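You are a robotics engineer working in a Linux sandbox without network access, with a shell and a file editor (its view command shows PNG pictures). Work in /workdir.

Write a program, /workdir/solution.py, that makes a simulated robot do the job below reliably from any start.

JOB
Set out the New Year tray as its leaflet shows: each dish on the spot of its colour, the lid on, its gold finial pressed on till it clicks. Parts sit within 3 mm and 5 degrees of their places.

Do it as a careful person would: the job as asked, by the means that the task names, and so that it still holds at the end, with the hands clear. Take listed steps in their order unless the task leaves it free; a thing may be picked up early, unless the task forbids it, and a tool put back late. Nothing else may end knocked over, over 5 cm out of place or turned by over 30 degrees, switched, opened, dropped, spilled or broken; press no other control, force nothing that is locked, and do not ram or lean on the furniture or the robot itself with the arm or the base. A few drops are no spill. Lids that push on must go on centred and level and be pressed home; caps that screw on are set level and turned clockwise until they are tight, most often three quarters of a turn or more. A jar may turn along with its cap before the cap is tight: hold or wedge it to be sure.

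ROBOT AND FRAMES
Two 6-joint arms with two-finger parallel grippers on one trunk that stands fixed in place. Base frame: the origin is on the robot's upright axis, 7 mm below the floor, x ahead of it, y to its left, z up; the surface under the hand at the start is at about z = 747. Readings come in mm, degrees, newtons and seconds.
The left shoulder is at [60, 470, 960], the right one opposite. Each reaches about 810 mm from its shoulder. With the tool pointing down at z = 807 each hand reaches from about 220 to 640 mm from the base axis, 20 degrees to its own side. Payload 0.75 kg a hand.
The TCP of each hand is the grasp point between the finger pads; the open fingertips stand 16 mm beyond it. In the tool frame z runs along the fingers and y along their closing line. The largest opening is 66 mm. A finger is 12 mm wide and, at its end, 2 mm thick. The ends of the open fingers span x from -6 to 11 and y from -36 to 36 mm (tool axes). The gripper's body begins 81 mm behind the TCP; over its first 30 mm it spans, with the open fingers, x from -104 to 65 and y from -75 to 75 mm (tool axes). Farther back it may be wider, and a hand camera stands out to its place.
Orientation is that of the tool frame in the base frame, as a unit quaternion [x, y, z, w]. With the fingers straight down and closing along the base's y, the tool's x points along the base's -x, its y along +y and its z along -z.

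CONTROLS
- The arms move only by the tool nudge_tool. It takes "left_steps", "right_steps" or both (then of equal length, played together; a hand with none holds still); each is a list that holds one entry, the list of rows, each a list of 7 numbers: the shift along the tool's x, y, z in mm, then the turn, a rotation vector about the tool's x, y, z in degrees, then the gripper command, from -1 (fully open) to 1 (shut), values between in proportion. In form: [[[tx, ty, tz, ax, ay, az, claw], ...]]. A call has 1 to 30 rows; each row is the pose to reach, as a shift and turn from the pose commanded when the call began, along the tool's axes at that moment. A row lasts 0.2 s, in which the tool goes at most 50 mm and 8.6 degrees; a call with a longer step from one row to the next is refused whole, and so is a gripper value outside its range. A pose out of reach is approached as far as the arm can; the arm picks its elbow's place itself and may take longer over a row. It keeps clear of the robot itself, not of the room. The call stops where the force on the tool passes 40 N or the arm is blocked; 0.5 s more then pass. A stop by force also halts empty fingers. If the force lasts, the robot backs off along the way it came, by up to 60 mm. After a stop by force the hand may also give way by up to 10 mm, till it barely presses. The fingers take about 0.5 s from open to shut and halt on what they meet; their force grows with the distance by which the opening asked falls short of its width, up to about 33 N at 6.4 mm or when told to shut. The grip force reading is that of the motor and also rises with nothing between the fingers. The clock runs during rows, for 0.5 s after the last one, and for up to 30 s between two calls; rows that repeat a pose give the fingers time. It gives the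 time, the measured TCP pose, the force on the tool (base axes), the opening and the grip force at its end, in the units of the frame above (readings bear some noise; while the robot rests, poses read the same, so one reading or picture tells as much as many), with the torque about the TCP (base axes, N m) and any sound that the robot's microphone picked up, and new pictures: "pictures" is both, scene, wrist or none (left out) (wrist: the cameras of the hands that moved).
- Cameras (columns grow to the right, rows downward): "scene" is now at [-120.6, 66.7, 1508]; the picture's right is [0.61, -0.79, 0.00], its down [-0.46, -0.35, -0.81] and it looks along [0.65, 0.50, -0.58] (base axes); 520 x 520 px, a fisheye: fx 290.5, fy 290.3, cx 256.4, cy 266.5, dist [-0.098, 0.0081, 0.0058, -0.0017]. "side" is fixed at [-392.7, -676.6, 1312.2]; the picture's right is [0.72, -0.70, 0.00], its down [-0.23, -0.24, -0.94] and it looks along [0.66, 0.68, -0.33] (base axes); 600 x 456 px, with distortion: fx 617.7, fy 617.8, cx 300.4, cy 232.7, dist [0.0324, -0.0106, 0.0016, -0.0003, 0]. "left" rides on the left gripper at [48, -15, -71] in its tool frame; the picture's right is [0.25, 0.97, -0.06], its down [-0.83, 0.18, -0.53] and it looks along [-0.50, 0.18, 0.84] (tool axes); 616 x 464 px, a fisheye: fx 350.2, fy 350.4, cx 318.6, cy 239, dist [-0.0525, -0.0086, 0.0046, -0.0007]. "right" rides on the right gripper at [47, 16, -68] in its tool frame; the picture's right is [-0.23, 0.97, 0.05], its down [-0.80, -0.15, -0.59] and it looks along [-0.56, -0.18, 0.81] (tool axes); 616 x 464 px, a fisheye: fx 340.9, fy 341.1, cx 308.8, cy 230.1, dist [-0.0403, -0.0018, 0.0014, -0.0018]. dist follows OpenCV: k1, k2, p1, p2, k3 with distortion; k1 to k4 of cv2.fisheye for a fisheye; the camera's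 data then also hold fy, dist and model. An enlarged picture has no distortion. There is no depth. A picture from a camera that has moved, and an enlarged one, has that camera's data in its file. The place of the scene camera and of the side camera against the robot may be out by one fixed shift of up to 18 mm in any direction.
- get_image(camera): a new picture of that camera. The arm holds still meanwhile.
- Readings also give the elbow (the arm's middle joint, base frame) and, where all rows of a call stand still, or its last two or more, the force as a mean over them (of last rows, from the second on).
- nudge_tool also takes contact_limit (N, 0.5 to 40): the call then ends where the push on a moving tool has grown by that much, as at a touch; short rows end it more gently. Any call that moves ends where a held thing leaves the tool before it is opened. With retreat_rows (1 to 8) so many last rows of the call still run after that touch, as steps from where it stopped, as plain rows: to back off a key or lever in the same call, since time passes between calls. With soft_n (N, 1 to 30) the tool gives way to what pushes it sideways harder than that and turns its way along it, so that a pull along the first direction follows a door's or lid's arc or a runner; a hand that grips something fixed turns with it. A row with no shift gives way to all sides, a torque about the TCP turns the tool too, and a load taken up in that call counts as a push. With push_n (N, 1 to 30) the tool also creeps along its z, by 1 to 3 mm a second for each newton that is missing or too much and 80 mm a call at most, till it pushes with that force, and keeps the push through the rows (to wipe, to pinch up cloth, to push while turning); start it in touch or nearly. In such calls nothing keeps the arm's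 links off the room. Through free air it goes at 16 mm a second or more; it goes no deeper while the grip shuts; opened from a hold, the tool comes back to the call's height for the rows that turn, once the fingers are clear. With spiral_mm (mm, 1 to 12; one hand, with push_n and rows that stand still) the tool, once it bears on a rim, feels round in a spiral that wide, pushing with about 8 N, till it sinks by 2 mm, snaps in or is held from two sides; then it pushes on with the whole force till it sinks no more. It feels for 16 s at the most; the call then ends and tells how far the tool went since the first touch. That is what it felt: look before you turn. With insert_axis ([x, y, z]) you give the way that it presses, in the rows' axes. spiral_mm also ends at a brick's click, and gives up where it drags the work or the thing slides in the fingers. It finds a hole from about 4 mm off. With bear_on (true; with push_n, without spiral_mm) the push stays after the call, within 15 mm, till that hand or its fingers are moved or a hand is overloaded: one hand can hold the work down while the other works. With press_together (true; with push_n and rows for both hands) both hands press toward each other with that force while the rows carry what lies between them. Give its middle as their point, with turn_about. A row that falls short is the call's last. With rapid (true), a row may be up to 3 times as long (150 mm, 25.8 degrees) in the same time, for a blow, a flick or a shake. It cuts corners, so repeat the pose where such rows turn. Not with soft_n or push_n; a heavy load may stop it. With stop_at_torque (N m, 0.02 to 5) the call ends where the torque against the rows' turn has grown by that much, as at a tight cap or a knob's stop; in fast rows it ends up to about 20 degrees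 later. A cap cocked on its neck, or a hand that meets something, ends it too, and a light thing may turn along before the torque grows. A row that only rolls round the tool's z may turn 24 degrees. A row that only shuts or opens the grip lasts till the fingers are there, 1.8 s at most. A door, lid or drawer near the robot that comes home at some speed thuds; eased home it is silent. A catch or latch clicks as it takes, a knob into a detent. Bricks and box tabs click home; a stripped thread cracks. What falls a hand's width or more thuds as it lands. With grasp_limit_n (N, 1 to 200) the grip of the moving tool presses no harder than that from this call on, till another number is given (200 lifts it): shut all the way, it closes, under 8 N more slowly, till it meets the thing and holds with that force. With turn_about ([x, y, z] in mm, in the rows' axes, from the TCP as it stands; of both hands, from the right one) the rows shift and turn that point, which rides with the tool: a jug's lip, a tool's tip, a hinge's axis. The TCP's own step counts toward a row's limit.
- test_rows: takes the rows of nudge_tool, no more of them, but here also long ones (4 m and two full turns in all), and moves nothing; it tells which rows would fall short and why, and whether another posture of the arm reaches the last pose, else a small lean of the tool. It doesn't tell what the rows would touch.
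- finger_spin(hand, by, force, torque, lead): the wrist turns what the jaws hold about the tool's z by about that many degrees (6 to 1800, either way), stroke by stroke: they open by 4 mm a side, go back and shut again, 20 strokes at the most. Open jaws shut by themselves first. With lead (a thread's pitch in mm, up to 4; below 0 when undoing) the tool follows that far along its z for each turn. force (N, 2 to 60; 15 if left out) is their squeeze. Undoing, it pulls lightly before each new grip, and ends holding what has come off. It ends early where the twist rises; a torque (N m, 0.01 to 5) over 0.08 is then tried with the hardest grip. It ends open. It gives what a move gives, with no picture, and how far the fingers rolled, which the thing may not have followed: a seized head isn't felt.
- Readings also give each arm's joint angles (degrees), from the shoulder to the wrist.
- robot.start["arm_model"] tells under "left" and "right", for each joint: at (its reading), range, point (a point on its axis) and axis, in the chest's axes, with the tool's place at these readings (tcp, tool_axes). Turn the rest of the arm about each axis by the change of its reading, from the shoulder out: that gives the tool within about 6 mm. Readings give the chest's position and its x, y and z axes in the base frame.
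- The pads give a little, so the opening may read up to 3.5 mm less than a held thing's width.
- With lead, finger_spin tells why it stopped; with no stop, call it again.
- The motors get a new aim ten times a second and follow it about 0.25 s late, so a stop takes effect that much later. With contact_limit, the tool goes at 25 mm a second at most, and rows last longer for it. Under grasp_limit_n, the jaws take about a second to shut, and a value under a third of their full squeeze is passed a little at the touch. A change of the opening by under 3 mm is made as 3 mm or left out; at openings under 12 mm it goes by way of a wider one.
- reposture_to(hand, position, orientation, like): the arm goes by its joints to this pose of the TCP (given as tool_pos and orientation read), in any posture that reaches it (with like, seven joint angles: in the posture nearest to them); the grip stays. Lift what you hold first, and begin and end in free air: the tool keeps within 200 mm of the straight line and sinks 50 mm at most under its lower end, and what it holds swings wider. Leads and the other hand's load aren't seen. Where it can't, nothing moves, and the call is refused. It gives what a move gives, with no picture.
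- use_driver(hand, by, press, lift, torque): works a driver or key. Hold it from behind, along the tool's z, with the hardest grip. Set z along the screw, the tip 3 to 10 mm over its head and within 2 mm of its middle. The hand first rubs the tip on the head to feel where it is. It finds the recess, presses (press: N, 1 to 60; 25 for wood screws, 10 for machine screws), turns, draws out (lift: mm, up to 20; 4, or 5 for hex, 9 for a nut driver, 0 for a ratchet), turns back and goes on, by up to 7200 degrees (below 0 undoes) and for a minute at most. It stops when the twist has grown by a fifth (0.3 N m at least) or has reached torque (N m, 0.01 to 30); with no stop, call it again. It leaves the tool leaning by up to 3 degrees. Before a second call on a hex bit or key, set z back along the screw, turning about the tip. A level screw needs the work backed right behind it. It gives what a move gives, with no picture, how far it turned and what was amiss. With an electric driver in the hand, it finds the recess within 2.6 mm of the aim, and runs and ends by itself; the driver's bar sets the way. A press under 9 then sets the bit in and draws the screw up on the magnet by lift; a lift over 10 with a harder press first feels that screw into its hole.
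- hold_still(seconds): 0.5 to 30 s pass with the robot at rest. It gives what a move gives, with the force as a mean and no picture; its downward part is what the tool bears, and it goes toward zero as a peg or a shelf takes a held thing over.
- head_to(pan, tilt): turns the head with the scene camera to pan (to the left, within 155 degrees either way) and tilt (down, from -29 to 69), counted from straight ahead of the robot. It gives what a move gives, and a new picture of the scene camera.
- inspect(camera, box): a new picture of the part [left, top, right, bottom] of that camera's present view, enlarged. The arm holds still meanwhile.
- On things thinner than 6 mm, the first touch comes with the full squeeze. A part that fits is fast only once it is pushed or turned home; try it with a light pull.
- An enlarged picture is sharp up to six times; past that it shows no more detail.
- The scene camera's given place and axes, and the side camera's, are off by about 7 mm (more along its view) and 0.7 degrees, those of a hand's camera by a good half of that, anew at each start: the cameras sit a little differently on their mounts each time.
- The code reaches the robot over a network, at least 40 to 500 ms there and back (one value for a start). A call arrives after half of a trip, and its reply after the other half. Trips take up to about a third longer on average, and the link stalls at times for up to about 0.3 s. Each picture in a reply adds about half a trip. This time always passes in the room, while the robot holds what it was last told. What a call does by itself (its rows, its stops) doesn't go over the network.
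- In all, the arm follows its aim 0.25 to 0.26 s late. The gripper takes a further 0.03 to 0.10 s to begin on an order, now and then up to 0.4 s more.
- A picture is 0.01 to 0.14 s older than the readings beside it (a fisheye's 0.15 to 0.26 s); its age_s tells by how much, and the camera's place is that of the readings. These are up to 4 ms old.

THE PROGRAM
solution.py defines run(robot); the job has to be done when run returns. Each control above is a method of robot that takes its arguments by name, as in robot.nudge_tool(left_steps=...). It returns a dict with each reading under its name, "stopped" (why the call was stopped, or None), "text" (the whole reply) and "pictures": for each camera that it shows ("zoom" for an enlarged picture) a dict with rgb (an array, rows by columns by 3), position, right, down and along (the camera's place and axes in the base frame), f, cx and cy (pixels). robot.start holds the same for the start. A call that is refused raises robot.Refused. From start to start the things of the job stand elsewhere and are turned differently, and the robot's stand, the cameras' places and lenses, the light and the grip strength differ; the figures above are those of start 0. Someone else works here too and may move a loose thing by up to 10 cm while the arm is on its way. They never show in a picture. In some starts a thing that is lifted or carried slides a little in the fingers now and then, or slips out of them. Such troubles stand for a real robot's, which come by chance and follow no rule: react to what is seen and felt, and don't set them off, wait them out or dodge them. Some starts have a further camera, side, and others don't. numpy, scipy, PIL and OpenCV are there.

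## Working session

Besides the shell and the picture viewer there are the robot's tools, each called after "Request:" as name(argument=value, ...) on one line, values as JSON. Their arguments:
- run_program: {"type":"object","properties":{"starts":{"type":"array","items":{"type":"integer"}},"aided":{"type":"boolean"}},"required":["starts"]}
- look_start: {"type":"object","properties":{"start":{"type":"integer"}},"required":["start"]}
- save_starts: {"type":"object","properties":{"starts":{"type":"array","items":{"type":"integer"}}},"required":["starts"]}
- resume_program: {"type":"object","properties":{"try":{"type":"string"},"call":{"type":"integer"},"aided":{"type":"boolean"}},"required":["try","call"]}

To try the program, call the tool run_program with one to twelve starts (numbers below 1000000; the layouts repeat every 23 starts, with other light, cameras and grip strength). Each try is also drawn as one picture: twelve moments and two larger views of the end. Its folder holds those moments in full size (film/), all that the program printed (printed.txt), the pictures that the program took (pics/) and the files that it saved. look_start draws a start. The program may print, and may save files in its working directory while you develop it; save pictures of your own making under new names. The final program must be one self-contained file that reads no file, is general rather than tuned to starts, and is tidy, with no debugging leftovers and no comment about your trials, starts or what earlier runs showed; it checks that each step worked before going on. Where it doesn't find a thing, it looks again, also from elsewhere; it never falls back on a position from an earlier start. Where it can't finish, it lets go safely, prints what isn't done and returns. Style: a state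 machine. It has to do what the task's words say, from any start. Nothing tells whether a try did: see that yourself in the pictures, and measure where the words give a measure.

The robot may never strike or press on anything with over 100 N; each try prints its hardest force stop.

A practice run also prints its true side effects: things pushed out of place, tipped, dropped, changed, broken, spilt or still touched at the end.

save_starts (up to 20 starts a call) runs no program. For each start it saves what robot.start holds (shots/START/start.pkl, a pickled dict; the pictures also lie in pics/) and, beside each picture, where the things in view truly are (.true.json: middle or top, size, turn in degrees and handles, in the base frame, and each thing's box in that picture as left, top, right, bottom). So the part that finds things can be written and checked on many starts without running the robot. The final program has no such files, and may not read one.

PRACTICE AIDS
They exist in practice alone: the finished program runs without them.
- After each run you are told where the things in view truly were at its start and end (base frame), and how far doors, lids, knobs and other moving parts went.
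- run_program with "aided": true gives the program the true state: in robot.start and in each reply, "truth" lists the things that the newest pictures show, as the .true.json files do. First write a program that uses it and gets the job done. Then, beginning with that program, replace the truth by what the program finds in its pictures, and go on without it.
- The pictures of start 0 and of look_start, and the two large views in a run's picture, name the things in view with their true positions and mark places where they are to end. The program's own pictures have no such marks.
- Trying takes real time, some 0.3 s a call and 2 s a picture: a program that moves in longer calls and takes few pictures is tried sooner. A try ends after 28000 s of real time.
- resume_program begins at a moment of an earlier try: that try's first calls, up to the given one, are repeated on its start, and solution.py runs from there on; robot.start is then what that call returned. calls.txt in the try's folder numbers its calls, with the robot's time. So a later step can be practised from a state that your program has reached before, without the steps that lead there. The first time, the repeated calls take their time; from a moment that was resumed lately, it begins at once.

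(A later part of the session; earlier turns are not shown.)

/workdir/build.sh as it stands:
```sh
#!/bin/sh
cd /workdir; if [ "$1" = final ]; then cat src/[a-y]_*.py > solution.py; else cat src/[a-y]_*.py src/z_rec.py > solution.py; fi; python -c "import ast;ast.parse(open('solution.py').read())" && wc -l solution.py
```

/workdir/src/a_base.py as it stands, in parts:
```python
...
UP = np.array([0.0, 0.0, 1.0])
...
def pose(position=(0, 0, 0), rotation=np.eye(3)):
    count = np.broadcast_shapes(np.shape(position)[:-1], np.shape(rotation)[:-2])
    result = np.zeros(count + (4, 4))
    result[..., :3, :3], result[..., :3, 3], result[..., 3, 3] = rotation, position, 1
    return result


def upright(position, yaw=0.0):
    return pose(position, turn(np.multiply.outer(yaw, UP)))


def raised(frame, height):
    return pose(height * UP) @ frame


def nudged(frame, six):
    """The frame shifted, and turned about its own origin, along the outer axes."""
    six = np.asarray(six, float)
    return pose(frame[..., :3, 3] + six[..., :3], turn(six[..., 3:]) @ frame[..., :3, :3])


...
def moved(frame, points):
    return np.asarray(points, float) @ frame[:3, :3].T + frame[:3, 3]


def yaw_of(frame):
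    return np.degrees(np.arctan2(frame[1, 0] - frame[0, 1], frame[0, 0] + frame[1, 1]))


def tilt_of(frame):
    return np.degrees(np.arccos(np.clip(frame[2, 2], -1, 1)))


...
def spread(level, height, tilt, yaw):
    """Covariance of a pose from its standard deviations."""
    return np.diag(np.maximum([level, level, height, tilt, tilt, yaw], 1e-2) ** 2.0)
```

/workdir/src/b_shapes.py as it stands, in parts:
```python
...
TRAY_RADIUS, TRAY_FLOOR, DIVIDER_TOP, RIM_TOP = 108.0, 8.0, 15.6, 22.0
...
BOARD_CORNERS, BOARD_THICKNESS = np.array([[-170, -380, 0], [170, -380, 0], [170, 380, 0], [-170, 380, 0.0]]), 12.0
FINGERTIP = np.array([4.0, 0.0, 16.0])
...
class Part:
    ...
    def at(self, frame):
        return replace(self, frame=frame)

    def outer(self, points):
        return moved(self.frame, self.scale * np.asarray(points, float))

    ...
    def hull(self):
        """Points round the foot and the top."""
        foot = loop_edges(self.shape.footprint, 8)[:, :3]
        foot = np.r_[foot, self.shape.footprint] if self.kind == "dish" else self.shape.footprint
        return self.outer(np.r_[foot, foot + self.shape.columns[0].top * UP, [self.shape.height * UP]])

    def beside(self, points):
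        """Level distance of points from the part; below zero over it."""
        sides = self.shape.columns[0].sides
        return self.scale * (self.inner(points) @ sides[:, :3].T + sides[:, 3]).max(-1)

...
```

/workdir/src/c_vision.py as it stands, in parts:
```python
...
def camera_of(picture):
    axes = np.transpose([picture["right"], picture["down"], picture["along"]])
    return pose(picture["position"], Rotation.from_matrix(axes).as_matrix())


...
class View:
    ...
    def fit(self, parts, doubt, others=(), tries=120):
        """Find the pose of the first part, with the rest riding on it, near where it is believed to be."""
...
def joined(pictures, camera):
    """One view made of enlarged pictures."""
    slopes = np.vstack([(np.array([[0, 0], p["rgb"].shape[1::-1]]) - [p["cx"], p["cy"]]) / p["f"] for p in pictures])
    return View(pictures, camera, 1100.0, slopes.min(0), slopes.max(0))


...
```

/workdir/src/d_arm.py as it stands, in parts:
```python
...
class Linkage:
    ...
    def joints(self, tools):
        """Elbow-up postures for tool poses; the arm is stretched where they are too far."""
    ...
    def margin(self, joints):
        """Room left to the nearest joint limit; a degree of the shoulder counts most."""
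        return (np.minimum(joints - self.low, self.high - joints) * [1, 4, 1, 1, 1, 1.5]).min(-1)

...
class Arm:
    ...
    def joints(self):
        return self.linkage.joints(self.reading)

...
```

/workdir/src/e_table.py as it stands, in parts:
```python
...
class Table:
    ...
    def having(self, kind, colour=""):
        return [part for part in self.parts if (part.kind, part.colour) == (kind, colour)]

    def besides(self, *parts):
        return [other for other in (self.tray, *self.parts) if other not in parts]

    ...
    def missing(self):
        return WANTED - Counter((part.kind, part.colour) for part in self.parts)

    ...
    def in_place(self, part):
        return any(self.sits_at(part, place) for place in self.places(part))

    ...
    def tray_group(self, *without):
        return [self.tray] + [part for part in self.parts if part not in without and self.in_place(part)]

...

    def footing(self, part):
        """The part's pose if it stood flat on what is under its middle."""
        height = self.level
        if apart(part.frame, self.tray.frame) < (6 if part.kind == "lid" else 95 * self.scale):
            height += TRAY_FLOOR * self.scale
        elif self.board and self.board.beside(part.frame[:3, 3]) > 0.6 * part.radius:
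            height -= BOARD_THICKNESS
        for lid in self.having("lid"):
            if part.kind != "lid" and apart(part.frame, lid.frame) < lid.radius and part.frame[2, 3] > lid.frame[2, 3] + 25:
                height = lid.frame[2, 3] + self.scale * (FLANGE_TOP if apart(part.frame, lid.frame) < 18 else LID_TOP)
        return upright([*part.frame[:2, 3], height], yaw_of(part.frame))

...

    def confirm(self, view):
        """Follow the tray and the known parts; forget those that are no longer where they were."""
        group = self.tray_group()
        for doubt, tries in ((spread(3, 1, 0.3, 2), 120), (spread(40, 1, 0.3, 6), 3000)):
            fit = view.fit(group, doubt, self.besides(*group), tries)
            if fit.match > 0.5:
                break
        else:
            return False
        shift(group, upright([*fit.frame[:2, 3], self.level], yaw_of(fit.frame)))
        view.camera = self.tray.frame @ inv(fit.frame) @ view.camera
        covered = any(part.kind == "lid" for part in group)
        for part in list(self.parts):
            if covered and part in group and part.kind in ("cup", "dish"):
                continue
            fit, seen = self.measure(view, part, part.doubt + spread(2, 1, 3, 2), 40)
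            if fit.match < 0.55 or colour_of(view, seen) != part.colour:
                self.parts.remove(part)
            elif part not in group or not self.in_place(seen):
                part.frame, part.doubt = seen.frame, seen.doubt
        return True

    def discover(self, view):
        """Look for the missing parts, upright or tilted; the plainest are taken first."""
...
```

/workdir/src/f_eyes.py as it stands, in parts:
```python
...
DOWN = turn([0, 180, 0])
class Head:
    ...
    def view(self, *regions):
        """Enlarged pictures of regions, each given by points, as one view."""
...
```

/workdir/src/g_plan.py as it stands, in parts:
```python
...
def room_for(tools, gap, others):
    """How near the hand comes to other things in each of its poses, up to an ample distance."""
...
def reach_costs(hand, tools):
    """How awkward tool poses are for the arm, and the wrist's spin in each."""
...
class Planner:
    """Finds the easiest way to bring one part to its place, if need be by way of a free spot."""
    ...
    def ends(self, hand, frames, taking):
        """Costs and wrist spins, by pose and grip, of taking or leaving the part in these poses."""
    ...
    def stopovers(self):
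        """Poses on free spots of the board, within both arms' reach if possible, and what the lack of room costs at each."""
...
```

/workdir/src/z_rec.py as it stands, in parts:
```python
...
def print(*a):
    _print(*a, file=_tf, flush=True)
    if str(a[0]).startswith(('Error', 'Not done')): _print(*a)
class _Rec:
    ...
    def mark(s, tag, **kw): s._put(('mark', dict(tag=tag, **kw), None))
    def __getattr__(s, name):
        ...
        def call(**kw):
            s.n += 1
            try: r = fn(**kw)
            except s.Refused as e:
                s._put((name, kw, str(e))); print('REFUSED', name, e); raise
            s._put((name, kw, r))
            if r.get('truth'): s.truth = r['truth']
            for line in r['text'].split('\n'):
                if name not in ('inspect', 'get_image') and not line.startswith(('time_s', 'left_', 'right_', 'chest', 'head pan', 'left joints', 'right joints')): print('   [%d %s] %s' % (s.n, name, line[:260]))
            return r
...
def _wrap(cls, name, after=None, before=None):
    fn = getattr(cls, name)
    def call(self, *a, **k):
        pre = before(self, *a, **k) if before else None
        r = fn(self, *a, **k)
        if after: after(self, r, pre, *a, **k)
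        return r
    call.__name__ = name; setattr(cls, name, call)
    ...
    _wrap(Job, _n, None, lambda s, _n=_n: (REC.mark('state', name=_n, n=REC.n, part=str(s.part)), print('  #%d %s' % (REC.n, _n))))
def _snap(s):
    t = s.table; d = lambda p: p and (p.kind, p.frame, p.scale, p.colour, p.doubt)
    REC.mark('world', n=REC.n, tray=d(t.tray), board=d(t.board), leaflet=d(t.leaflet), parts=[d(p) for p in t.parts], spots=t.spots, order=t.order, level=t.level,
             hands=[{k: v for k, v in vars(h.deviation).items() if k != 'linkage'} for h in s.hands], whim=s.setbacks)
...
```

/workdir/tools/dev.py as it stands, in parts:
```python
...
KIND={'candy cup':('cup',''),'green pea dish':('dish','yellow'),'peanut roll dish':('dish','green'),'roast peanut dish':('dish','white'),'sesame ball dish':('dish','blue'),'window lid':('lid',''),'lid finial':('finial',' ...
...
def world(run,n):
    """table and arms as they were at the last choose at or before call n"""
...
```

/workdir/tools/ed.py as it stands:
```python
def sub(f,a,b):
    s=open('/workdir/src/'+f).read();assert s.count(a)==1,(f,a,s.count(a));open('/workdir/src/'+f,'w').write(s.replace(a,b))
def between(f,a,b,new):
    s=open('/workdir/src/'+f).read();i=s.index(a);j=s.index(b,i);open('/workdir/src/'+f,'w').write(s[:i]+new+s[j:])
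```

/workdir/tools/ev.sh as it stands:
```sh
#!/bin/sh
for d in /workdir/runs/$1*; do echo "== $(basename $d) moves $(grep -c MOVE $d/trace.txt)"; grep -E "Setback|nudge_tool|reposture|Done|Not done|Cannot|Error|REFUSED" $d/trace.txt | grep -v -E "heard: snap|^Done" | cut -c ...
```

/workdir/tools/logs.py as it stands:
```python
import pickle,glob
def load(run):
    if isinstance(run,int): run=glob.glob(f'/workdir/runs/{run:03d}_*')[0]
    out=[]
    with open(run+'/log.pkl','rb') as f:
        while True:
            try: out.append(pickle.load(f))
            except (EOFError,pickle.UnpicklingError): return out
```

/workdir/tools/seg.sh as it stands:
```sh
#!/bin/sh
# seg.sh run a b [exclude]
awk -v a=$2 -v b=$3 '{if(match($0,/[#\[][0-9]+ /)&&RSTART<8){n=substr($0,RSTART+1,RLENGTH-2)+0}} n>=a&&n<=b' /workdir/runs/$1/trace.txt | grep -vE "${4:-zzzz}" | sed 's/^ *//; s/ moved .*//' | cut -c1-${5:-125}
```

```bash
cd /workdir && export OMP_NUM_THREADS=1 OPENBLAS_NUM_THREADS=1 && cat > /tmp/u1.py <<'E'
exec(open('/workdir/tools/dev.py').read())
t,H=world('020_start8',254)
p=[p for p in t.having('dish','white') if not t.in_place(p)][0]
print(p.frame,tilt_of(p.frame),t.leaflet.frame,t.board.frame)
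P=Planner(t,H,p,0);h=H[1]
print(h.linkage.shoulder,h.linkage.upper,h.linkage.fore,h.linkage.hand,h.linkage.low,h.linkage.high)
tools=p.frame@P.grips
c,s=reach_costs(h,tools);print(len(c),np.isfinite(c).sum())
tl=nudged(tools,-h.deviation.at(h.linkage.joints(pose(tools[:,:3,3].mean(0),DOWN))))
print('dev',h.deviation.at(h.linkage.joints(pose(tools[:,:3,3].mean(0),DOWN))))
lo,hi=(h.linkage.joints(raised(tl,z)) for z in (0,55));m=np.minimum(h.linkage.margin(lo),h.linkage.margin(hi))
fr,cs=P.stopovers();lv,_=P.ends(h,fr,False)
for i in np.argsort(-m)[:25]:
    rs={o.kind:room_for(tools[i:i+1],P.width+8,[t.tray,o])[0] for o in (t.board,t.leaflet)}
    print(i,'%.1f'%m[i],lo[i],'lean %.0f'%(180-tilt_of(P.grips[i])),moved(P.grips[i],FINGERTIP),{k:round(v,1) for k,v in rs.items()},'leave %.1f'%lv[:,i].min())
E
python /tmp/u1.py
```

```text
[[  -0.85    0.43    0.3   710.59]
 [  -0.46   -0.89   -0.03 -201.09]
 [   0.25   -0.16    0.95  717.69]
 [   0.      0.      0.      1.  ]] 17.53304322501954 [[  1.     0.09   0.01 730.59]
 [ -0.09   1.     0.01 189.82]
 [ -0.01  -0.01   1.   747.54]
 [  0.     0.     0.     1.  ]] [[  1.     0.04   0.   517.01]
 [ -0.04   1.    -0.   170.75]
 [ -0.     0.     1.   733.08]
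 [  0.     0.     0.     1.  ]]
[  59.86 -470.02  960.1 ] 305.81925003745926 300.01524641746073 199.83615789266085 [-175.01  -92.77    8.   -175.04   12.   -174.94] [174.99  81.23 166.76 174.96 125.99 175.06]
262 0
dev [-7.28 -3.73  2.94  0.76  3.59  1.41]
145 -34.6 [  23.49   89.88    0.      2.3    90.02 -159.55] lean 13 [  2.86 -24.77  27.39] {'board': np.float64(10.0), 'leaflet': np.float64(10.0)} leave 0.0
157 -34.8 [23.28 89.93  0.    2.3  89.98 20.24] lean 13 [  2.86 -24.77  27.39] {'board': np.float64(10.0), 'leaflet': np.float64(10.0)} leave 0.0
7 -35.3 [ 24.12  90.06   0.    -6.25 102.66  91.76] lean 13 [30.29 -8.14 27.39] {'board': np.float64(10.0), 'leaflet': np.float64(10.0)} leave 0.0
144 -35.4 [  23.51   90.08    0.      2.3    89.82 -159.54] lean 13 [  2.59 -24.66  24.89] {'board': np.float64(10.0), 'leaflet': np.float64(10.0)} leave 0.0
81 -35.4 [  23.29   90.08    0.      2.3    89.83 -159.76] lean 13 [ -4.96 -21.52  27.39] {'board': np.float64(10.0), 'leaflet': np.float64(10.0)} leave 0.0
28 -35.5 [ 21.01  90.09   0.     6.37 102.27 -88.56] lean 0 [30.22 -8.9  26.49] {'board': np.float64(10.0), 'leaflet': np.float64(10.0)} leave 0.0
30 -35.5 [ 24.74  90.11   0.    -6.1  102.68 -87.6 ] lean 13 [30.29 -8.14 27.39] {'board': np.float64(10.0), 'leaflet': np.float64(10.0)} leave 0.0
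156 -35.6 [23.3  90.13  0.    2.3  89.78 20.26] lean 13 [  2.59 -24.66  24.89] {'board': np.float64(10.0), 'leaflet': np.float64(10.0)} leave 0.0
93 -35.6 [23.08 90.13  0.    2.3  89.79 20.04] lean 13 [ -4.96 -21.52  27.39] {'board': np.float64(10.0), 'leaflet': np.float64(10.0)} leave 0.0
155 -35.6 [24.57 90.14  0.   -2.17 78.57 21.98] lean 25 [  2.31 -24.54  28.18] {'board': np.float64(10.0), 'leaflet': np.float64(10.0)} leave 0.2
42 -35.7 [22.72 90.16  0.   -6.33 99.92 79.56] lean 13 [30.14  9.66 27.39] {'board': np.float64(10.0), 'leaflet': np.float64(10.0)} leave 0.0
62 -35.8 [ 23.34  90.18   0.    -6.22  99.97 -99.81] lean 13 [30.14  9.66 27.39] {'board': np.float64(10.0), 'leaflet': np.float64(10.0)} leave 0.0
9 -35.8 [ 20.4   90.18   0.     6.24 102.25  90.8 ] lean 0 [30.22 -8.9  26.49] {'board': np.float64(10.0), 'leaflet': np.float64(10.0)} leave 0.0
147 -36.0 [  24.81   90.23    0.     -2.22   78.48 -157.77] lean 25 [  2.31 -24.54  28.18] {'board': np.float64(10.0), 'leaflet': np.float64(10.0)} leave 0.2
6 -36.1 [ 24.13  90.25   0.    -6.24 102.47  91.79] lean 13 [30.32 -7.85 24.89] {'board': np.float64(9.8), 'leaflet': np.float64(10.0)} leave 0.0
27 -36.2 [ 21.04  90.28   0.     6.37 102.08 -88.56] lean 0 [30.22 -8.9  23.99] {'board': np.float64(9.6), 'leaflet': np.float64(10.0)} leave 0.0
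80 -36.2 [  23.31   90.28    0.      2.3    89.63 -159.75] lean 13 [ -5.23 -21.41  24.89] {'board': np.float64(10.0), 'leaflet': np.float64(10.0)} leave 0.0
209 -36.2 [  23.09   90.28    0.      2.3    89.64 -159.97] lean 13 [-12.79 -18.28  27.39] {'board': np.float64(10.0), 'leaflet': np.float64(10.0)} leave 0.0
29 -36.3 [ 24.75  90.3    0.    -6.1  102.49 -87.58] lean 13 [30.32 -7.85 24.89] {'board': np.float64(9.7), 'leaflet': np.float64(10.0)} leave 0.0
60 -36.3 [  19.65   90.3     0.      6.07  102.2  -101.08] lean 0 [30.22  8.9  26.49] {'board': np.float64(10.0), 'leaflet': np.float64(10.0)} leave 0.0
221 -36.4 [22.89 90.32  0.    2.3  89.61 19.83] lean 13 [-12.79 -18.28  27.39] {'board': np.float64(10.0), 'leaflet': np.float64(10.0)} leave 0.0
92 -36.4 [23.11 90.32  0.    2.3  89.6  20.05] lean 13 [ -5.23 -21.41  24.89] {'board': np.float64(10.0), 'leaflet': np.float64(10.0)} leave 0.0
41 -36.5 [22.73 90.35  0.   -6.33 99.73 79.59] lean 13 [30.11  9.94 24.89] {'board': np.float64(10.0), 'leaflet': np.float64(10.0)} leave 0.0
91 -36.5 [24.35 90.35  0.   -2.12 78.35 21.76] lean 25 [ -5.51 -21.3   28.18] {'board': np.float64(10.0), 'leaflet': np.float64(10.0)} leave 0.2
143 -36.5 [  22.25   90.35    0.      6.63  101.87 -160.37] lean 0 [  3.56 -25.06  26.49] {'board': np.float64(10.0), 'leaflet': np.float64(10.0)} leave 0.0
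```

```bash
cd /workdir && export OMP_NUM_THREADS=1 OPENBLAS_NUM_THREADS=1 && cat > /tmp/e.py <<'E'
exec(open('/workdir/tools/ed.py').read())
between('e_table.py','    def footing(self, part):','    def confirm(self, view):','''    def rested(self, view, part, flat):
        """A camera tells distance poorly, so slide the part along the line of sight till it rests on something.

        Standing flat, it needs support under much of its foot; tilted, under any point.
        """
        if flat:
            part = part.at(upright(part.frame[:3, 3], yaw_of(part.frame)))
        shifts = np.linspace(-0.08, 0.08, 321)[:, None] * (part.frame[:3, 3] - view.camera[:3, 3])
        points = part.hull() + shifts[:, None]
        ground = np.full(points.shape[:2], self.level - (BOARD_THICKNESS if self.board else 0))
        for other in filter(None, (self.board, *self.besides(part))):
            top = other.frame[2, 3] + other.scale * min(column.top for column in other.shape.columns)
            over = other.beside(points) < (8 if other is self.tray else -4)
            ground[over] = np.maximum(ground[over], self.level if other is self.board else top)
        gaps = np.quantile(points[..., 2] - ground, 0.2 if flat else 0, axis=1)
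        best = (abs(gaps) + 0.1 * norm(shifts, axis=1)).argmin()
        return part.at(pose(shifts[best] - gaps[best] * UP) @ part.frame)

    def measure(self, view, part, doubt, tries=120):
        """Fit a part near its pose; it counts as standing flat unless a free pose fits clearly better."""
        others = self.besides(part)
        free = view.fit([part], doubt, others, tries)
        flat = view.fit([self.rested(view, part.at(free.frame), True)], spread(2, 0.5, 0.4, 2), others, 20)
        standing = self.rested(view, part.at(flat.frame), True)
        level = abs(flat.frame[2, 3] - standing.frame[2, 3]) + part.radius * np.radians(tilt_of(flat.frame)) < 3.5
        if level and flat.match > (0.85 if tilt_of(free.frame) < 5 else 0.95) * free.match:
            return flat, replace(standing, doubt=spread(2, 0.3, 0, 1.5))
        if norm(free.frame[:3, 3] - view.camera[:3, 3]) < 300:
            return free, replace(part, frame=free.frame, doubt=spread(2, 2, 1.5, 1.5))
        return free, replace(self.rested(view, part.at(free.frame), False), doubt=spread(5, 4, 3, 3))

''')
sub('e_table.py',"            elif part not in group or not self.in_place(seen):","            elif not self.in_place(seen):")
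E
python /tmp/e.py; ./build.sh; cat /tmp/t8.py; cat tools/logs.py
```

```text
1939 solution.py
exec(open('/workdir/tools/dev.py').read())
for s in eval(sys.argv[1]):
    class R: start=pickle.load(open(f'/workdir/shots/{s}/start.pkl','rb'))
    H=[Arm(R,k) for k in('left','right')];S=true_scale(s);TP=true_parts(things(s),S);tray=[p for p in TP if p.kind=='tray'][0]
    T=Table.__new__(Table);T.tray=tray;T.scale=S;T.level=tray.frame[2,3];T.parts=[p for p in TP if p is not tray];T.spots=list(COLOURS)*2
    b=[t for t in things(s) if 'board' in t['name']][0];l=([t for t in things(s) if 'leaflet' in t['name']]+[dict(centre=tray.frame[:3,3]+[270,0,0],yaw=-90)])[0]
    T.board=Part('board',upright([*b['centre'][:2],T.level-12],b['yaw']+90),1);T.leaflet=Part('leaflet',upright([*l['centre'][:2],T.level-8],l['yaw']+90)@pose([-96,0,0]),1)
    T.order=[('cup',''),*[('dish',c) for c in COLOURS],('lid',''),('finial','')];o=[];t=time.time()
    while T.open_steps() and len(o)<20:
        m=next_move(T,H,[p for p in T.having(*T.open_steps()[0]) if not T.in_place(p)],0)
        if not m:
            o.append('STUCK')
            for p in [p for p in T.having(*T.open_steps()[0]) if not T.in_place(p)]:
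                P=Planner(T,H,p,0);o.append('\n     %s %s spots %d near %.0f'%(p,p.frame[:2,3],len(P.stopovers()[0])/12,min(apart(q.frame,p.frame) for q in T.besides(p))))
                for h in H: tl=p.frame@P.grips;o.append('| d %.0f wrist %.0f reach %d room %d'%(norm(p.frame[:2,3]-h.linkage.shoulder[:2]),norm(tl[:,:3,3]-200*tl[:,:3,2]-h.linkage.shoulder,axis=1).min(),np.isfinite(reach_costs(h,tl)[0]).sum(),np.isfinite(P.ends(h,[p.frame],True)[0]).sum()))
            break
        try: route(m.hand,m.part.at(raised(m.part.frame,45)),m.grip,raised(m.place,45));r=''
        except Setback: r='NOROUTE'
        m.part.frame=m.place;lean=180-tilt_of(m.grip);tight=room_for((m.place@m.grip)[None],7,T.besides(m.part))[0]<0
        o.append('%s%s%s%s%s:%.0f%s'%('R' if m.hand is H[1] else '',str(m.part)[0],'' if T.in_place(m.part) else '>','%.0f'%lean if lean>1 else '','T'*int(tight),m.cost,r))
    print(s,*o,'%.0fs'%(time.time()-t))
import pickle,glob
def load(run):
    if isinstance(run,int): run=glob.glob(f'/workdir/runs/{run:03d}_*')[0]
    out=[]
    with open(run+'/log.pkl','rb') as f:
        while True:
            try: out.append(pickle.load(f))
            except (EOFError,pickle.UnpicklingError): return out
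```

```bash
cd /workdir && export OMP_NUM_THREADS=1 OPENBLAS_NUM_THREADS=1 && cat > /tmp/e.py <<'E'
exec(open('/workdir/tools/ed.py').read())
between('e_table.py','        ground = np.full(points.shape[:2]','        gaps = np.quantile','''        ground = self.level + TRAY_FLOOR * self.scale * (self.tray.beside(points) < 8)
        if self.board:
            ground -= BOARD_THICKNESS * (self.board.beside(points) > 0)
        for other in self.parts:
            if other.frame[2, 3] < part.frame[2, 3] - 20:
                ground[other.beside(points) < 0] = other.frame[2, 3] + other.scale * other.shape.columns[0].top
''')
sub('z_rec.py',"def _snap(s):","_wrap(Head, 'overview', lambda s, r, pre: REC.mark('overview', camera=r.camera, n=REC.n))\ndef _snap(s):")
E
python /tmp/e.py; ./build.sh; cat >> tools/dev.py <<'E'
def overviews(run):
    """(call number, view, truth) of each six-tile overview"""
    L=load(glob.glob('/workdir/runs/'+run)[0]);n=0;P=[];T={}
    for a,k,r in L[1:]:
        if a=='mark': continue
        n+=1
        if a=='head_to': cam=camera_of(r['pictures']['scene'])
        if a=='inspect':
            P.append(r['pictures']['zoom']);T.update({(t['name'],round(t['centre'][0]),round(t['centre'][1])):t for t in r.get('truth') or []})
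            if len(P)==6: yield n,joined(P,cam),list(T.values());P=[];T={}
        else: P=[];T={}
def aligned(v,t):
    g=t.tray_group();f=v.fit(g,spread(15,15,1,2),t.besides(*g),2000);v.camera=t.tray.frame@inv(f.frame)@v.camera;return f.match
E
cat > /tmp/u2.py <<'E'
exec(open('/workdir/tools/dev.py').read())
for run in sys.argv[1:]:
  for i,(n,v,T) in enumerate(overviews(run)):
    if i not in (0,1,2): continue
    t,H=world(run,max(n,40));m=aligned(v,t);t.parts=t.tray_group()[1:] if i else [];t0=time.time()
    if i: t.confirm(v)
    t.discover(v);tr=[x for x in T if x['name']=='new year tray'][0];off=t.tray.outer([0,0,11])-tr['centre'];o=[]
    for p in t.parts:
        c=p.outer([0,0,p.shape.height/2])-off;d=min((c-x['centre'] for x in T if KIND.get(x['name'])==(p.kind,p.colour)),key=norm)
        if norm(d)>4 or tilt_of(p.frame)>1: o.append('%s %s t%.0f'%(p,d.round(0),tilt_of(p.frame)))
    print(run,n,'m%.2f'%m,dict(t.missing()),o,'%.0fs'%(time.time()-t0))
E
python /tmp/u2.py 020_start8 019_start17 019_start0 019_start19
```

```text
1941 solution.py
020_start8 13 m0.89 {} ['white dish [0. 1. 0.] t18'] 7s
020_start8 120 m0.84 {} ['white dish [-1.  0.  1.] t19'] 7s
020_start8 206 m0.83 {} ['white dish [-0. -0.  1.] t19'] 6sTraceback (most recent call last):
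  File "/tmp/u2.py", line 5, in <module>
    t,H=world(run,max(n,40));m=aligned(v,t);t.parts=t.tray_group()[1:] if i else [];t0=time.time()
        ~~~~~^^^^^^^^^^^^^^^
  File "<string>", line 54, in world
IndexError: list index out of range
```

Request:
run_program(starts=[8,1,2,4,6,7], aided=true)

```text
start 8: the program ran to its end; ended at 357 s after 254 calls; force stops 0; side effects: none; picture: runs/021_start8/film.png
truly, at the start (base frame, mm): new year tray middle [525.0, 200.0, 755.0], turned -78.0 degrees; candy cup middle [502.0, -85.0, 761.0], turned 65.0 degrees; peanut roll dish middle [617.0, -108.0, 761.0], turned -154.0 degrees; roast peanut dish middle [488.0, 15.0, 761.0], turned -133.0 degrees; sesame ball dish middle [424.0, -181.0, 761.0], turned -109.0 degrees; green pea dish middle [515.0, -173.0, 761.0], turned -64.0 degrees; peanut roll dish middle [409.0, -67.0, 761.0], turned -134.0 degrees; roast peanut dish middle [692.0, -195.0, 758.0], turned -153.0 degrees; sesame ball dish middle [617.0, 1.0, 761.0], turned -141.0 degrees; green pea dish middle [372.0, 169.0, 761.0], turned -133.0 degrees; window lid middle [556.0, 493.0, 773.0], turned 162.0 degrees; lid finial middle [387.0, 399.0, 759.0], turned -69.0 degrees; new year tray board middle [523.0, 171.0, 738.0], turned -93.0 degrees
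truly, at the end (base frame, mm): new year tray middle [524.0, 200.0, 755.0], turned -78.0 degrees; candy cup middle [525.0, 201.0, 769.0], turned 105.0 degrees; peanut roll dish middle [510.0, 264.0, 769.0], turned 102.0 degrees; roast peanut dish middle [470.0, 236.0, 769.0], turned 147.0 degrees; sesame ball dish middle [424.0, -181.0, 761.0], turned -109.0 degrees; green pea dish middle [515.0, -173.0, 761.0], turned -64.0 degrees; peanut roll dish middle [538.0, 136.0, 769.0], turned -78.0 degrees; roast peanut dish middle [692.0, -195.0, 758.0], turned -153.0 degrees; sesame ball dish middle [617.0, 1.0, 761.0], turned -141.0 degrees; green pea dish middle [372.0, 169.0, 761.0], turned -133.0 degrees; window lid middle [556.0, 493.0, 773.0], turned 162.0 degrees; lid finial middle [387.0, 399.0, 759.0], turned -69.0 degrees
Not done: white dish, blue dish, yellow dish, lid, finial

start 1: the program ran to its end; ended at 1132 s after 614 calls; force stops 0; side effects: none; picture: runs/021_start1/film.png
truly, at the start (base frame, mm): new year tray middle [471.0, 164.0, 767.0], turned -80.0 degrees; candy cup middle [450.0, -99.0, 773.0], turned 152.0 degrees; peanut roll dish middle [342.0, -16.0, 773.0], turned 72.0 degrees; roast peanut dish middle [549.0, -117.0, 773.0], turned 134.0 degrees; sesame ball dish middle [415.0, -222.0, 773.0], turned 146.0 degrees; green pea dish middle [473.0, -24.0, 773.0], turned 31.0 degrees; peanut roll dish middle [562.0, -25.0, 773.0], turned 39.0 degrees; roast peanut dish middle [310.0, -221.0, 773.0], turned 2.0 degrees; sesame ball dish middle [563.0, -209.0, 773.0], turned -79.0 degrees; green pea dish middle [346.0, -96.0, 773.0], turned -4.0 degrees; window lid middle [478.0, 417.0, 785.0], turned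 -164.0 degrees; lid finial middle [307.0, 365.0, 771.0], turned -75.0 degrees; new year tray board middle [464.0, 151.0, 750.0], turned -92.0 degrees
truly, at the end (base frame, mm): new year tray middle [470.0, 165.0, 767.0], turned -80.0 degrees; candy cup middle [470.0, 165.0, 782.0], turned 152.0 degrees; peanut roll dish middle [460.0, 232.0, 782.0], turned 100.0 degrees; roast peanut dish middle [549.0, -117.0, 773.0], turned 134.0 degrees; sesame ball dish middle [415.0, -222.0, 773.0], turned 146.0 degrees; green pea dish middle [473.0, -24.0, 773.0], turned 31.0 degrees; peanut roll dish middle [562.0, -25.0, 773.0], turned 39.0 degrees; roast peanut dish middle [310.0, -221.0, 773.0], turned 2.0 degrees; sesame ball dish middle [563.0, -209.0, 773.0], turned -79.0 degrees; green pea dish middle [360.0, -134.0, 773.0], turned -51.0 degrees; window lid middle [478.0, 417.0, 785.0], turned -164.0 degrees; lid finial middle [307.0, 365.0, 771.0], turned -75.0 degrees
Not done: green dish, white dish, blue dish, yellow dish, lid, finial

start 2: the program ran to its end; ended at 2395 s after 1071 calls; force stops 3, the hardest at 64 N; side effects: festive lid is still touched; festive knob is still touched; picture: runs/021_start2/film.png
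truly, at the start (base frame, mm): new year tray middle [481.0, 162.0, 766.0], turned -106.0 degrees; candy cup middle [421.0, -116.0, 772.0], turned 129.0 degrees; peanut roll dish middle [293.0, 14.0, 772.0], turned 86.0 degrees; roast peanut dish middle [343.0, -196.0, 772.0], turned -148.0 degrees; sesame ball dish middle [436.0, -228.0, 772.0], turned 8.0 degrees; green pea dish middle [549.0, -122.0, 772.0], turned 175.0 degrees; peanut roll dish middle [530.0, -3.0, 772.0], turned 106.0 degrees; roast peanut dish middle [441.0, -25.0, 772.0], turned -1.0 degrees; sesame ball dish middle [595.0, -202.0, 772.0], turned 152.0 degrees; green pea dish middle [334.0, -115.0, 772.0], turned -48.0 degrees; window lid middle [428.0, 458.0, 784.0], turned 63.0 degrees; lid finial middle [285.0, 317.0, 769.0], turned -124.0 degrees; new year tray board middle [449.0, 150.0, 748.0], turned -92.0 degrees; new year tray leaflet middle [750.0, 169.0, 875.0], turned -97.0 degrees
truly, at the end (base frame, mm): new year tray middle [340.0, 33.0, 766.0], turned -113.0 degrees; candy cup middle [340.0, 33.0, 781.0], turned 168.0 degrees; peanut roll dish middle [366.0, 94.0, 780.0], turned 66.0 degrees; roast peanut dish middle [365.0, -30.0, 780.0], turned -68.0 degrees; sesame ball dish middle [278.0, 59.0, 780.0], turned 156.0 degrees; green pea dish middle [279.0, 7.0, 780.0], turned -158.0 degrees; peanut roll dish middle [314.0, -30.0, 780.0], turned -113.0 degrees; roast peanut dish middle [315.0, 94.0, 780.0], turned 111.0 degrees; sesame ball dish middle [402.0, 6.0, 780.0], turned -22.0 degrees; green pea dish middle [402.0, 57.0, 780.0], turned 22.0 degrees; window lid middle [248.0, 78.0, 848.0], turned -131.0 degrees; lid finial middle [338.0, 472.0, 1217.0], turned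 124.0 degrees
Not done: cup, green dish, blue dish, yellow dish, lid, finial

start 4: the program ran to its end; ended at 879 s after 670 calls; force stops 1, the hardest at 41 N; side effects: none; picture: runs/021_start4/film.png
truly, at the start (base frame, mm): new year tray middle [510.0, 216.0, 765.0], turned -82.0 degrees; candy cup middle [485.0, -68.0, 771.0], turned -168.0 degrees; peanut roll dish middle [571.0, 29.0, 771.0], turned -155.0 degrees; roast peanut dish middle [427.0, -164.0, 771.0], turned 125.0 degrees; sesame ball dish middle [332.0, -131.0, 771.0], turned 165.0 degrees; green pea dish middle [589.0, -68.0, 771.0], turned -105.0 degrees; peanut roll dish middle [382.0, 37.0, 771.0], turned 29.0 degrees; roast peanut dish middle [601.0, -167.0, 771.0], turned -34.0 degrees; sesame ball dish middle [373.0, -57.0, 771.0], turned -44.0 degrees; green pea dish middle [465.0, 62.0, 771.0], turned -58.0 degrees; window lid middle [509.0, 485.0, 783.0], turned 169.0 degrees; lid finial middle [354.0, 346.0, 769.0], turned 179.0 degrees; new year tray board middle [479.0, 204.0, 748.0], turned -90.0 degrees
truly, at the end (base frame, mm): new year tray middle [415.0, 48.0, 765.0], turned -104.0 degrees; candy cup middle [415.0, 49.0, 780.0], turned -159.0 degrees; peanut roll dish middle [399.0, -17.0, 779.0], turned -104.0 degrees; roast peanut dish middle [380.0, 105.0, 779.0], turned 121.0 degrees; sesame ball dish middle [349.0, 65.0, 779.0], turned 166.0 degrees; green pea dish middle [471.0, 82.0, 780.0], turned 32.0 degrees; peanut roll dish middle [430.0, 112.0, 780.0], turned 76.0 degrees; roast peanut dish middle [450.0, -9.0, 779.0], turned -59.0 degrees; sesame ball dish middle [479.0, 32.0, 779.0], turned -13.0 degrees; green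 pea dish middle [357.0, 13.0, 779.0], turned -148.0 degrees; window lid middle [409.0, 40.0, 799.0], turned 118.0 degrees; lid finial middle [407.0, 36.0, 829.0], turned 112.0 degrees
Not done: finial

start 6: the program ran to its end; ended at 1425 s after 912 calls; force stops 0; side effects: none; picture: runs/021_start6/film.png
truly, at the start (base frame, mm): new year tray middle [548.0, 189.0, 759.0], turned -96.0 degrees; candy cup middle [534.0, -36.0, 765.0], turned -137.0 degrees; peanut roll dish middle [404.0, 44.0, 765.0], turned 149.0 degrees; roast peanut dish middle [590.0, -105.0, 765.0], turned 23.0 degrees; sesame ball dish middle [606.0, 14.0, 765.0], turned 172.0 degrees; green pea dish middle [362.0, 122.0, 765.0], turned -46.0 degrees; peanut roll dish middle [654.0, -180.0, 765.0], turned -142.0 degrees; roast peanut dish middle [506.0, -175.0, 765.0], turned -68.0 degrees; sesame ball dish middle [382.0, -77.0, 765.0], turned 29.0 degrees; green pea dish middle [359.0, -163.0, 765.0], turned 56.0 degrees; window lid middle [571.0, 440.0, 777.0], turned -83.0 degrees; lid finial middle [410.0, 440.0, 763.0], turned 174.0 degrees; new year tray board middle [530.0, 166.0, 742.0], turned -97.0 degrees
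truly, at the end (base frame, mm): new year tray middle [548.0, 188.0, 759.0], turned -96.0 degrees; candy cup middle [549.0, 188.0, 774.0], turned 168.0 degrees; peanut roll dish middle [554.0, 256.0, 773.0], turned 84.0 degrees; roast peanut dish middle [591.0, 137.0, 773.0], turned -51.0 degrees; sesame ball dish middle [615.0, 181.0, 773.0], turned -5.0 degrees; green pea dish middle [495.0, 146.0, 773.0], turned -141.0 degrees; peanut roll dish middle [542.0, 121.0, 773.0], turned -95.0 degrees; roast peanut dish middle [506.0, 240.0, 773.0], turned 130.0 degrees; sesame ball dish middle [482.0, 195.0, 773.0], turned 174.0 degrees; green pea dish middle [601.0, 231.0, 773.0], turned 39.0 degrees; window lid middle [548.0, 188.0, 785.0], turned -107.0 degrees; lid finial middle [548.0, 188.0, 816.0], turned 58.0 degrees
Not done: finial

start 7: the program ran to its end; ended at 1308 s after 874 calls; force stops 0; side effects: none; picture: runs/021_start7/film.png
truly, at the start (base frame, mm): new year tray middle [486.0, 277.0, 771.0], turned -82.0 degrees; candy cup middle [440.0, -21.0, 777.0], turned -36.0 degrees; peanut roll dish middle [435.0, 83.0, 777.0], turned 85.0 degrees; roast peanut dish middle [331.0, -2.0, 777.0], turned -49.0 degrees; sesame ball dish middle [574.0, 94.0, 777.0], turned -54.0 degrees; green pea dish middle [465.0, -97.0, 777.0], turned 77.0 degrees; peanut roll dish middle [547.0, -120.0, 777.0], turned 12.0 degrees; roast peanut dish middle [345.0, -106.0, 777.0], turned 96.0 degrees; sesame ball dish middle [550.0, -32.0, 777.0], turned 125.0 degrees; green pea dish middle [299.0, 78.0, 777.0], turned 1.0 degrees; window lid middle [499.0, 516.0, 789.0], turned -111.0 degrees; lid finial middle [340.0, 342.0, 775.0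], turned 175.0 degrees; new year tray board middle [463.0, 235.0, 754.0], turned -92.0 degrees; new year tray leaflet middle [762.0, 264.0, 880.0], turned -88.0 degrees
truly, at the end (base frame, mm): new year tray middle [486.0, 276.0, 771.0], turned -82.0 degrees; candy cup middle [485.0, 277.0, 786.0], turned 35.0 degrees; peanut roll dish middle [477.0, 344.0, 786.0], turned 98.0 degrees; roast peanut dish middle [540.0, 235.0, 786.0], turned -37.0 degrees; sesame ball dish middle [553.0, 285.0, 786.0], turned 8.0 degrees; green pea dish middle [445.0, 221.0, 786.0], turned -127.0 degrees; peanut roll dish middle [496.0, 208.0, 786.0], turned -82.0 degrees; roast peanut dish middle [432.0, 317.0, 786.0], turned 143.0 degrees; sesame ball dish middle [418.0, 266.0, 786.0], turned -172.0 degrees; green pea dish middle [528.0, 331.0, 786.0], turned 52.0 degrees; window lid middle [486.0, 276.0, 798.0], turned -142.0 degrees; lid finial middle [486.0, 276.0, 829.0], turned 163.0 degrees
Not done: finial
```

```bash
cd /workdir && tools/ev.sh 021 170 22
```

```text
== 021_start1 moves 60
Setback in approach: the green dish is not where it was
Cannot go on: the parts do not stay in their places
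Not done: green dish, white dish, blue dish, yellow dish, lid, finial
== 021_start2 moves 37
Setback in carry: the lid is not where it was
   [601 nudge_tool] stops so far: 1, the hardest at 42 N
   [601 nudge_tool] stopped in row 2 (left hand): the force on the tool passed its limit at 42 N (the readings are from after the stop); the commanded pose is now the mea
Setback in lower: the left arm stopped: stopped in row 2 (left hand): the force on the tool passed its limit at 42 N (the readings are from after the stop); the commanded
   [602 nudge_tool] stops so far: 1, the hardest at 42 N
   [603 nudge_tool] stops so far: 1, the hardest at 42 N
   [604 nudge_tool] stops so far: 1, the hardest at 42 N
   [605 nudge_tool] stops so far: 1, the hardest at 42 N
   [606 nudge_tool] stops so far: 1, the hardest at 42 N
   [607 nudge_tool] stops so far: 1, the hardest at 42 N
   [608 reposture_to] stops so far: 1, the hardest at 42 N
   [609 nudge_tool] stops so far: 1, the hardest at 42 N
Setback in survey: the tray is no longer to be seen
Setback in survey: the tray is no longer to be seen
   [665 nudge_tool] stops so far: 1, the hardest at 42 N
   [667 nudge_tool] stops so far: 1, the hardest at 42 N
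   [668 nudge_tool] stops so far: 1, the hardest at 42 N
   [669 nudge_tool] stops so far: 1, the hardest at 42 N
   [670 nudge_tool] stops so far: 1, the hardest at 42 N
   [672 nudge_tool] stops so far: 1, the hardest at 42 N
   [673 nudge_tool] stops so far: 1, the hardest at 42 N
   [674 nudge_tool] stops so far: 1, the hardest at 42 N
== 021_start4 moves 18
Setback in carry: the lid is not where it was
   [516 nudge_tool] stops so far: 1, the hardest at 41 N
   [516 nudge_tool] stopped in row 3 (left hand): the force on the tool passed its limit at 41 N (the readings are from after the stop); the commanded pose is now the mea
Setback in lower: the left arm stopped: stopped in row 3 (left hand): the force on the tool passed its limit at 41 N (the readings are from after the stop); the commanded
   [517 nudge_tool] stops so far: 1, the hardest at 41 N
   [518 nudge_tool] stops so far: 1, the hardest at 41 N
   [519 nudge_tool] stops so far: 1, the hardest at 41 N
   [520 nudge_tool] stops so far: 1, the hardest at 41 N
   [521 nudge_tool] stops so far: 1, the hardest at 41 N
   [522 nudge_tool] stops so far: 1, the hardest at 41 N
   [523 reposture_to] stops so far: 1, the hardest at 41 N
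   [524 nudge_tool] stops so far: 1, the hardest at 41 N
Setback in survey: the tray is no longer to be seen
Setback in survey: the tray is no longer to be seen
Setback in survey: the tray is no longer to be seen
Setback in survey: the tray is no longer to be seen
Setback in survey: the tray is no longer to be seen
Setback in survey: the tray is no longer to be seen
Setback in survey: the tray is no longer to be seen
Not done: finial
== 021_start6 moves 60
   [33 nudge_tool] stopped in row 6 (left hand): the held thing left the tool; the commanded pose is now the measured one
Setback in carry: the left arm stopped: stopped in row 6 (left hand): the held thing left the tool; the commanded pose is now the measured one
Setback in release: the finial does not sit in its place
Cannot go on: the parts do not stay in their places
Not done: finial
== 021_start7 moves 60
Cannot go on: the parts do not stay in their places
Not done: finial
== 021_start8 moves 6
Setback in choose: the white dish cannot be taken
Setback in choose: the white dish cannot be taken
Setback in choose: the white dish cannot be taken
Setback in choose: the white dish cannot be taken
Setback in choose: the white dish cannot be taken
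Setback in choose: the white dish cannot be taken
Setback in choose: the white dish cannot be taken
Setback in choose: the white dish cannot be taken
Setback in choose: the white dish cannot be taken
Not done: white dish, blue dish, yellow dish, lid, finial
```

View /workdir/runs/021_start2/film.png

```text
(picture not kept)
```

```bash
cd /workdir && sed -i "s/'left joints', 'right joints')/'left joints', 'right joints', 'stops so far')/" src/z_rec.py; for r in 2 4; do n=$(grep -B1 -m1 "MOVE finial" runs/021_start$r/trace.txt | head -1 | sed 's/.*#\([0-9]*\).*/\1/'); echo "== $r $n"; tools/seg.sh 021_start$r $((n-12)) $((n+22)) "stops so" | head -40; done
```

```text
== 2 508
#496 held m0.92 n114 change [0.1 -0.0 0.1 0.0 0.1 -0.0] gap 11.5
#496 sight tray ok m0.76 n1166 sur [-0.3 0.2 -0.1 0.1 0.2 -0.0]
#496 OFF [-0.7 -1.1 16.5 -0.2 0.1 0.0]
#498 settle 2 calls left 1.1 [-1.1 0.7 0.4 -0.1 -0.1 0.0]
#499 held m0.90 n113 change [0.2 -0.0 0.0 -0.0 -0.1 0.0] gap 11.5
#499 sight tray ok m0.76 n1165 sur [-0.1 0.2 -0.1 0.1 0.2 -0.0]
#499 OFF [-1.1 0.2 18.1 -0.2 -0.3 -0.0]
#501 held m0.89 n114 change [0.1 0.0 -0.1 -0.2 0.6 0.0] gap 11.5
#501 sight tray ok m0.77 n967 sur [-0.6 -0.5 0.7 -0.5 0.5 -0.2]
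#501 OFF [0.4 -0.7 1.7 0.2 0.2 0.1]
#502 bear F [-4.5 3.7 4.1] at [484.7 160.1 827.6] None
#503 held m0.94 n114 change [-0.1 0.0 -0.0 -0.1 -0.7 0.0] gap 11.5
#503 sight tray ok m0.76 n962 sur [-0.2 -0.3 0.3 -0.3 0.4 -0.1]
#503 OFF [1.0 -0.6 0.1 0.1 -0.5 0.1]
#503 release
#508 sight tray ok m0.77 n1385 sur [0.4 0.6 -0.1 0.3 0.2 0.1]
=> lid PLACED [1.2 -0.8 -0.0 0.0 -0.0 -0.0] m0.89
#508 choose
MOVE finial by left from [283.6 317.3 752.3] to [482.1 160.9 806.3] placing True lean 8 site [-0.2 0.8 17.5]
#508 approach
#510 sight finial ok m0.93 n54 sur [0.3 -0.8 1.3 -0.2 -0.5 -0.0]
#510 grasp
#512 settle 2 calls left 0.7 [0.5 0.3 1.3 -0.0 -0.3 -0.2]
#513 sight finial ok m0.95 n53 sur [-0.9 0.2 1.4 0.2 0.4 0.0]
#515 lift
#517 held m0.95 n33 change [0.4 -0.0 -0.1 0.0 0.5 0.0] gap 29.2
#517 carry
#520 held m0.87 n33 change [0.1 0.0 -0.1 -0.0 0.1 -0.0] gap 29.2
#520 sight lid ok m0.93 n151 sur [0.3 0.3 0.2 -0.1 -0.3 -0.0]
#520 OFF [-0.8 0.8 22.7 0.3 0.2 0.2]
#520 lower
#521 settle 1 calls left 1.0 [-0.6 0.4 -1.7 0.4 0.3 -0.2]
#522 held m0.90 n34 change [0.0 0.0 -0.1 -0.0 -0.1 -0.0] gap 29.2
#522 sight lid ok m0.94 n143 sur [-0.2 -0.2 0.1 -0.1 -0.1 -0.0]
#522 OFF [-0.8 0.7 14.6 0.3 0.3 -0.2]
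#524 held m0.91 n33 change [0.1 -0.0 -0.1 0.0 0.2 0.0] gap 29.2
#524 sight lid ok m0.94 n135 sur [-0.7 0.7 -0.2 -0.0 -0.1 -0.0]
#524 OFF [0.0 -0.6 2.3 0.2 0.0 -0.0]
#525 bear F [-2.1 0.8 14.3] at [480.9 158.1 841.4] None
#526 held m0.95 n33 change [0.0 -0.0 -0.1 0.0 0.0 0.0] gap 29.2
== 4 458
#447 held m0.93 n124 change [-0.0 -0.0 0.0 0.1 0.0 -0.0] gap 11.2
#447 sight tray ok m0.71 n973 sur [0.4 -0.1 0.6 -0.1 0.1 -0.0]
#447 OFF [0.1 0.6 1.2 -0.1 -0.1 -0.1]
#448 bear F [-0.6 0.6 9.0] at [511.2 215.7 827.3] None
#449 held m0.93 n124 change [0.4 -0.0 0.0 -0.0 -0.2 0.0] gap 11.2
#449 sight tray ok m0.71 n967 sur [-0.2 0.0 0.3 -0.1 0.1 -0.0]
#449 OFF [-0.1 0.7 1.0 -0.2 -0.2 -0.1]
#450 bear F [0.3 0.9 11.3] at [511.3 215.7 827.3] None
#451 held m0.93 n125 change [0.1 -0.0 -0.0 0.0 0.0 0.0] gap 11.2
#451 sight tray ok m0.70 n986 sur [0.1 -0.1 0.1 -0.1 0.0 -0.0]
#451 OFF [-0.1 0.7 0.9 -0.2 -0.3 -0.1]
#452 bear F [0.2 0.0 11.7] at [511.2 215.7 827.3] None
#453 held m0.91 n125 change [-0.0 -0.0 -0.0 -0.0 -0.1 0.0] gap 11.2
#453 sight tray ok m0.71 n977 sur [-0.1 0.0 0.1 -0.1 0.0 -0.0]
#453 OFF [-0.1 0.7 0.9 -0.2 -0.3 -0.1]
#453 release
#458 sight tray ok m0.69 n1413 sur [-0.3 -0.0 0.0 -0.0 -0.0 0.0]
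=> lid PLACED [-0.2 0.8 0.0 0.0 0.0 -0.0] m0.87
#458 choose
MOVE finial by left from [353.9 348.5 751.9] to [509.9 220.0 805.6] placing True lean 8 site [-0.4 0.8 17.3]
#458 approach
#460 sight finial ok m0.93 n56 sur [-0.3 -1.0 -1.0 -0.1 -0.0 0.0]
#460 grasp
#462 settle 2 calls left 1.3 [-0.3 -1.3 0.9 -0.0 -0.0 -0.1]
#463 sight finial ok m0.96 n52 sur [-0.5 0.2 1.7 -0.2 -0.1 -0.0]
#465 lift
#467 held m0.94 n34 change [0.4 0.0 -0.2 0.0 0.5 -0.0] gap 29.2
#467 carry
#470 held m0.93 n35 change [0.2 0.0 -0.2 0.0 0.2 0.0] gap 29.2
#470 sight lid ok m0.95 n153 sur [-0.6 0.4 0.6 -0.2 -0.1 0.0]
#470 OFF [0.5 1.5 23.3 0.4 0.4 0.0]
#470 lower
#471 settle 1 calls left 0.5 [0.5 0.1 -0.6 0.3 0.2 -0.3]
#472 held m0.88 n35 change [0.1 0.0 -0.2 0.0 0.1 0.0] gap 29.2
#472 sight lid ok m0.94 n150 sur [0.0 0.2 -0.0 -0.1 -0.0 -0.0]
#472 OFF [0.3 0.4 15.7 0.4 0.3 -0.2]
#474 held m0.87 n34 change [0.1 0.0 -0.1 -0.0 0.3 -0.0] gap 29.2
#474 sight lid ok m0.96 n141 sur [-0.3 -0.2 -0.1 -0.1 -0.1 0.0]
#474 OFF [0.3 -0.6 2.3 0.3 -0.1 0.1]
#475 bear F [-0.4 1.0 14.0] at [510.5 213.3 840.9] None
```

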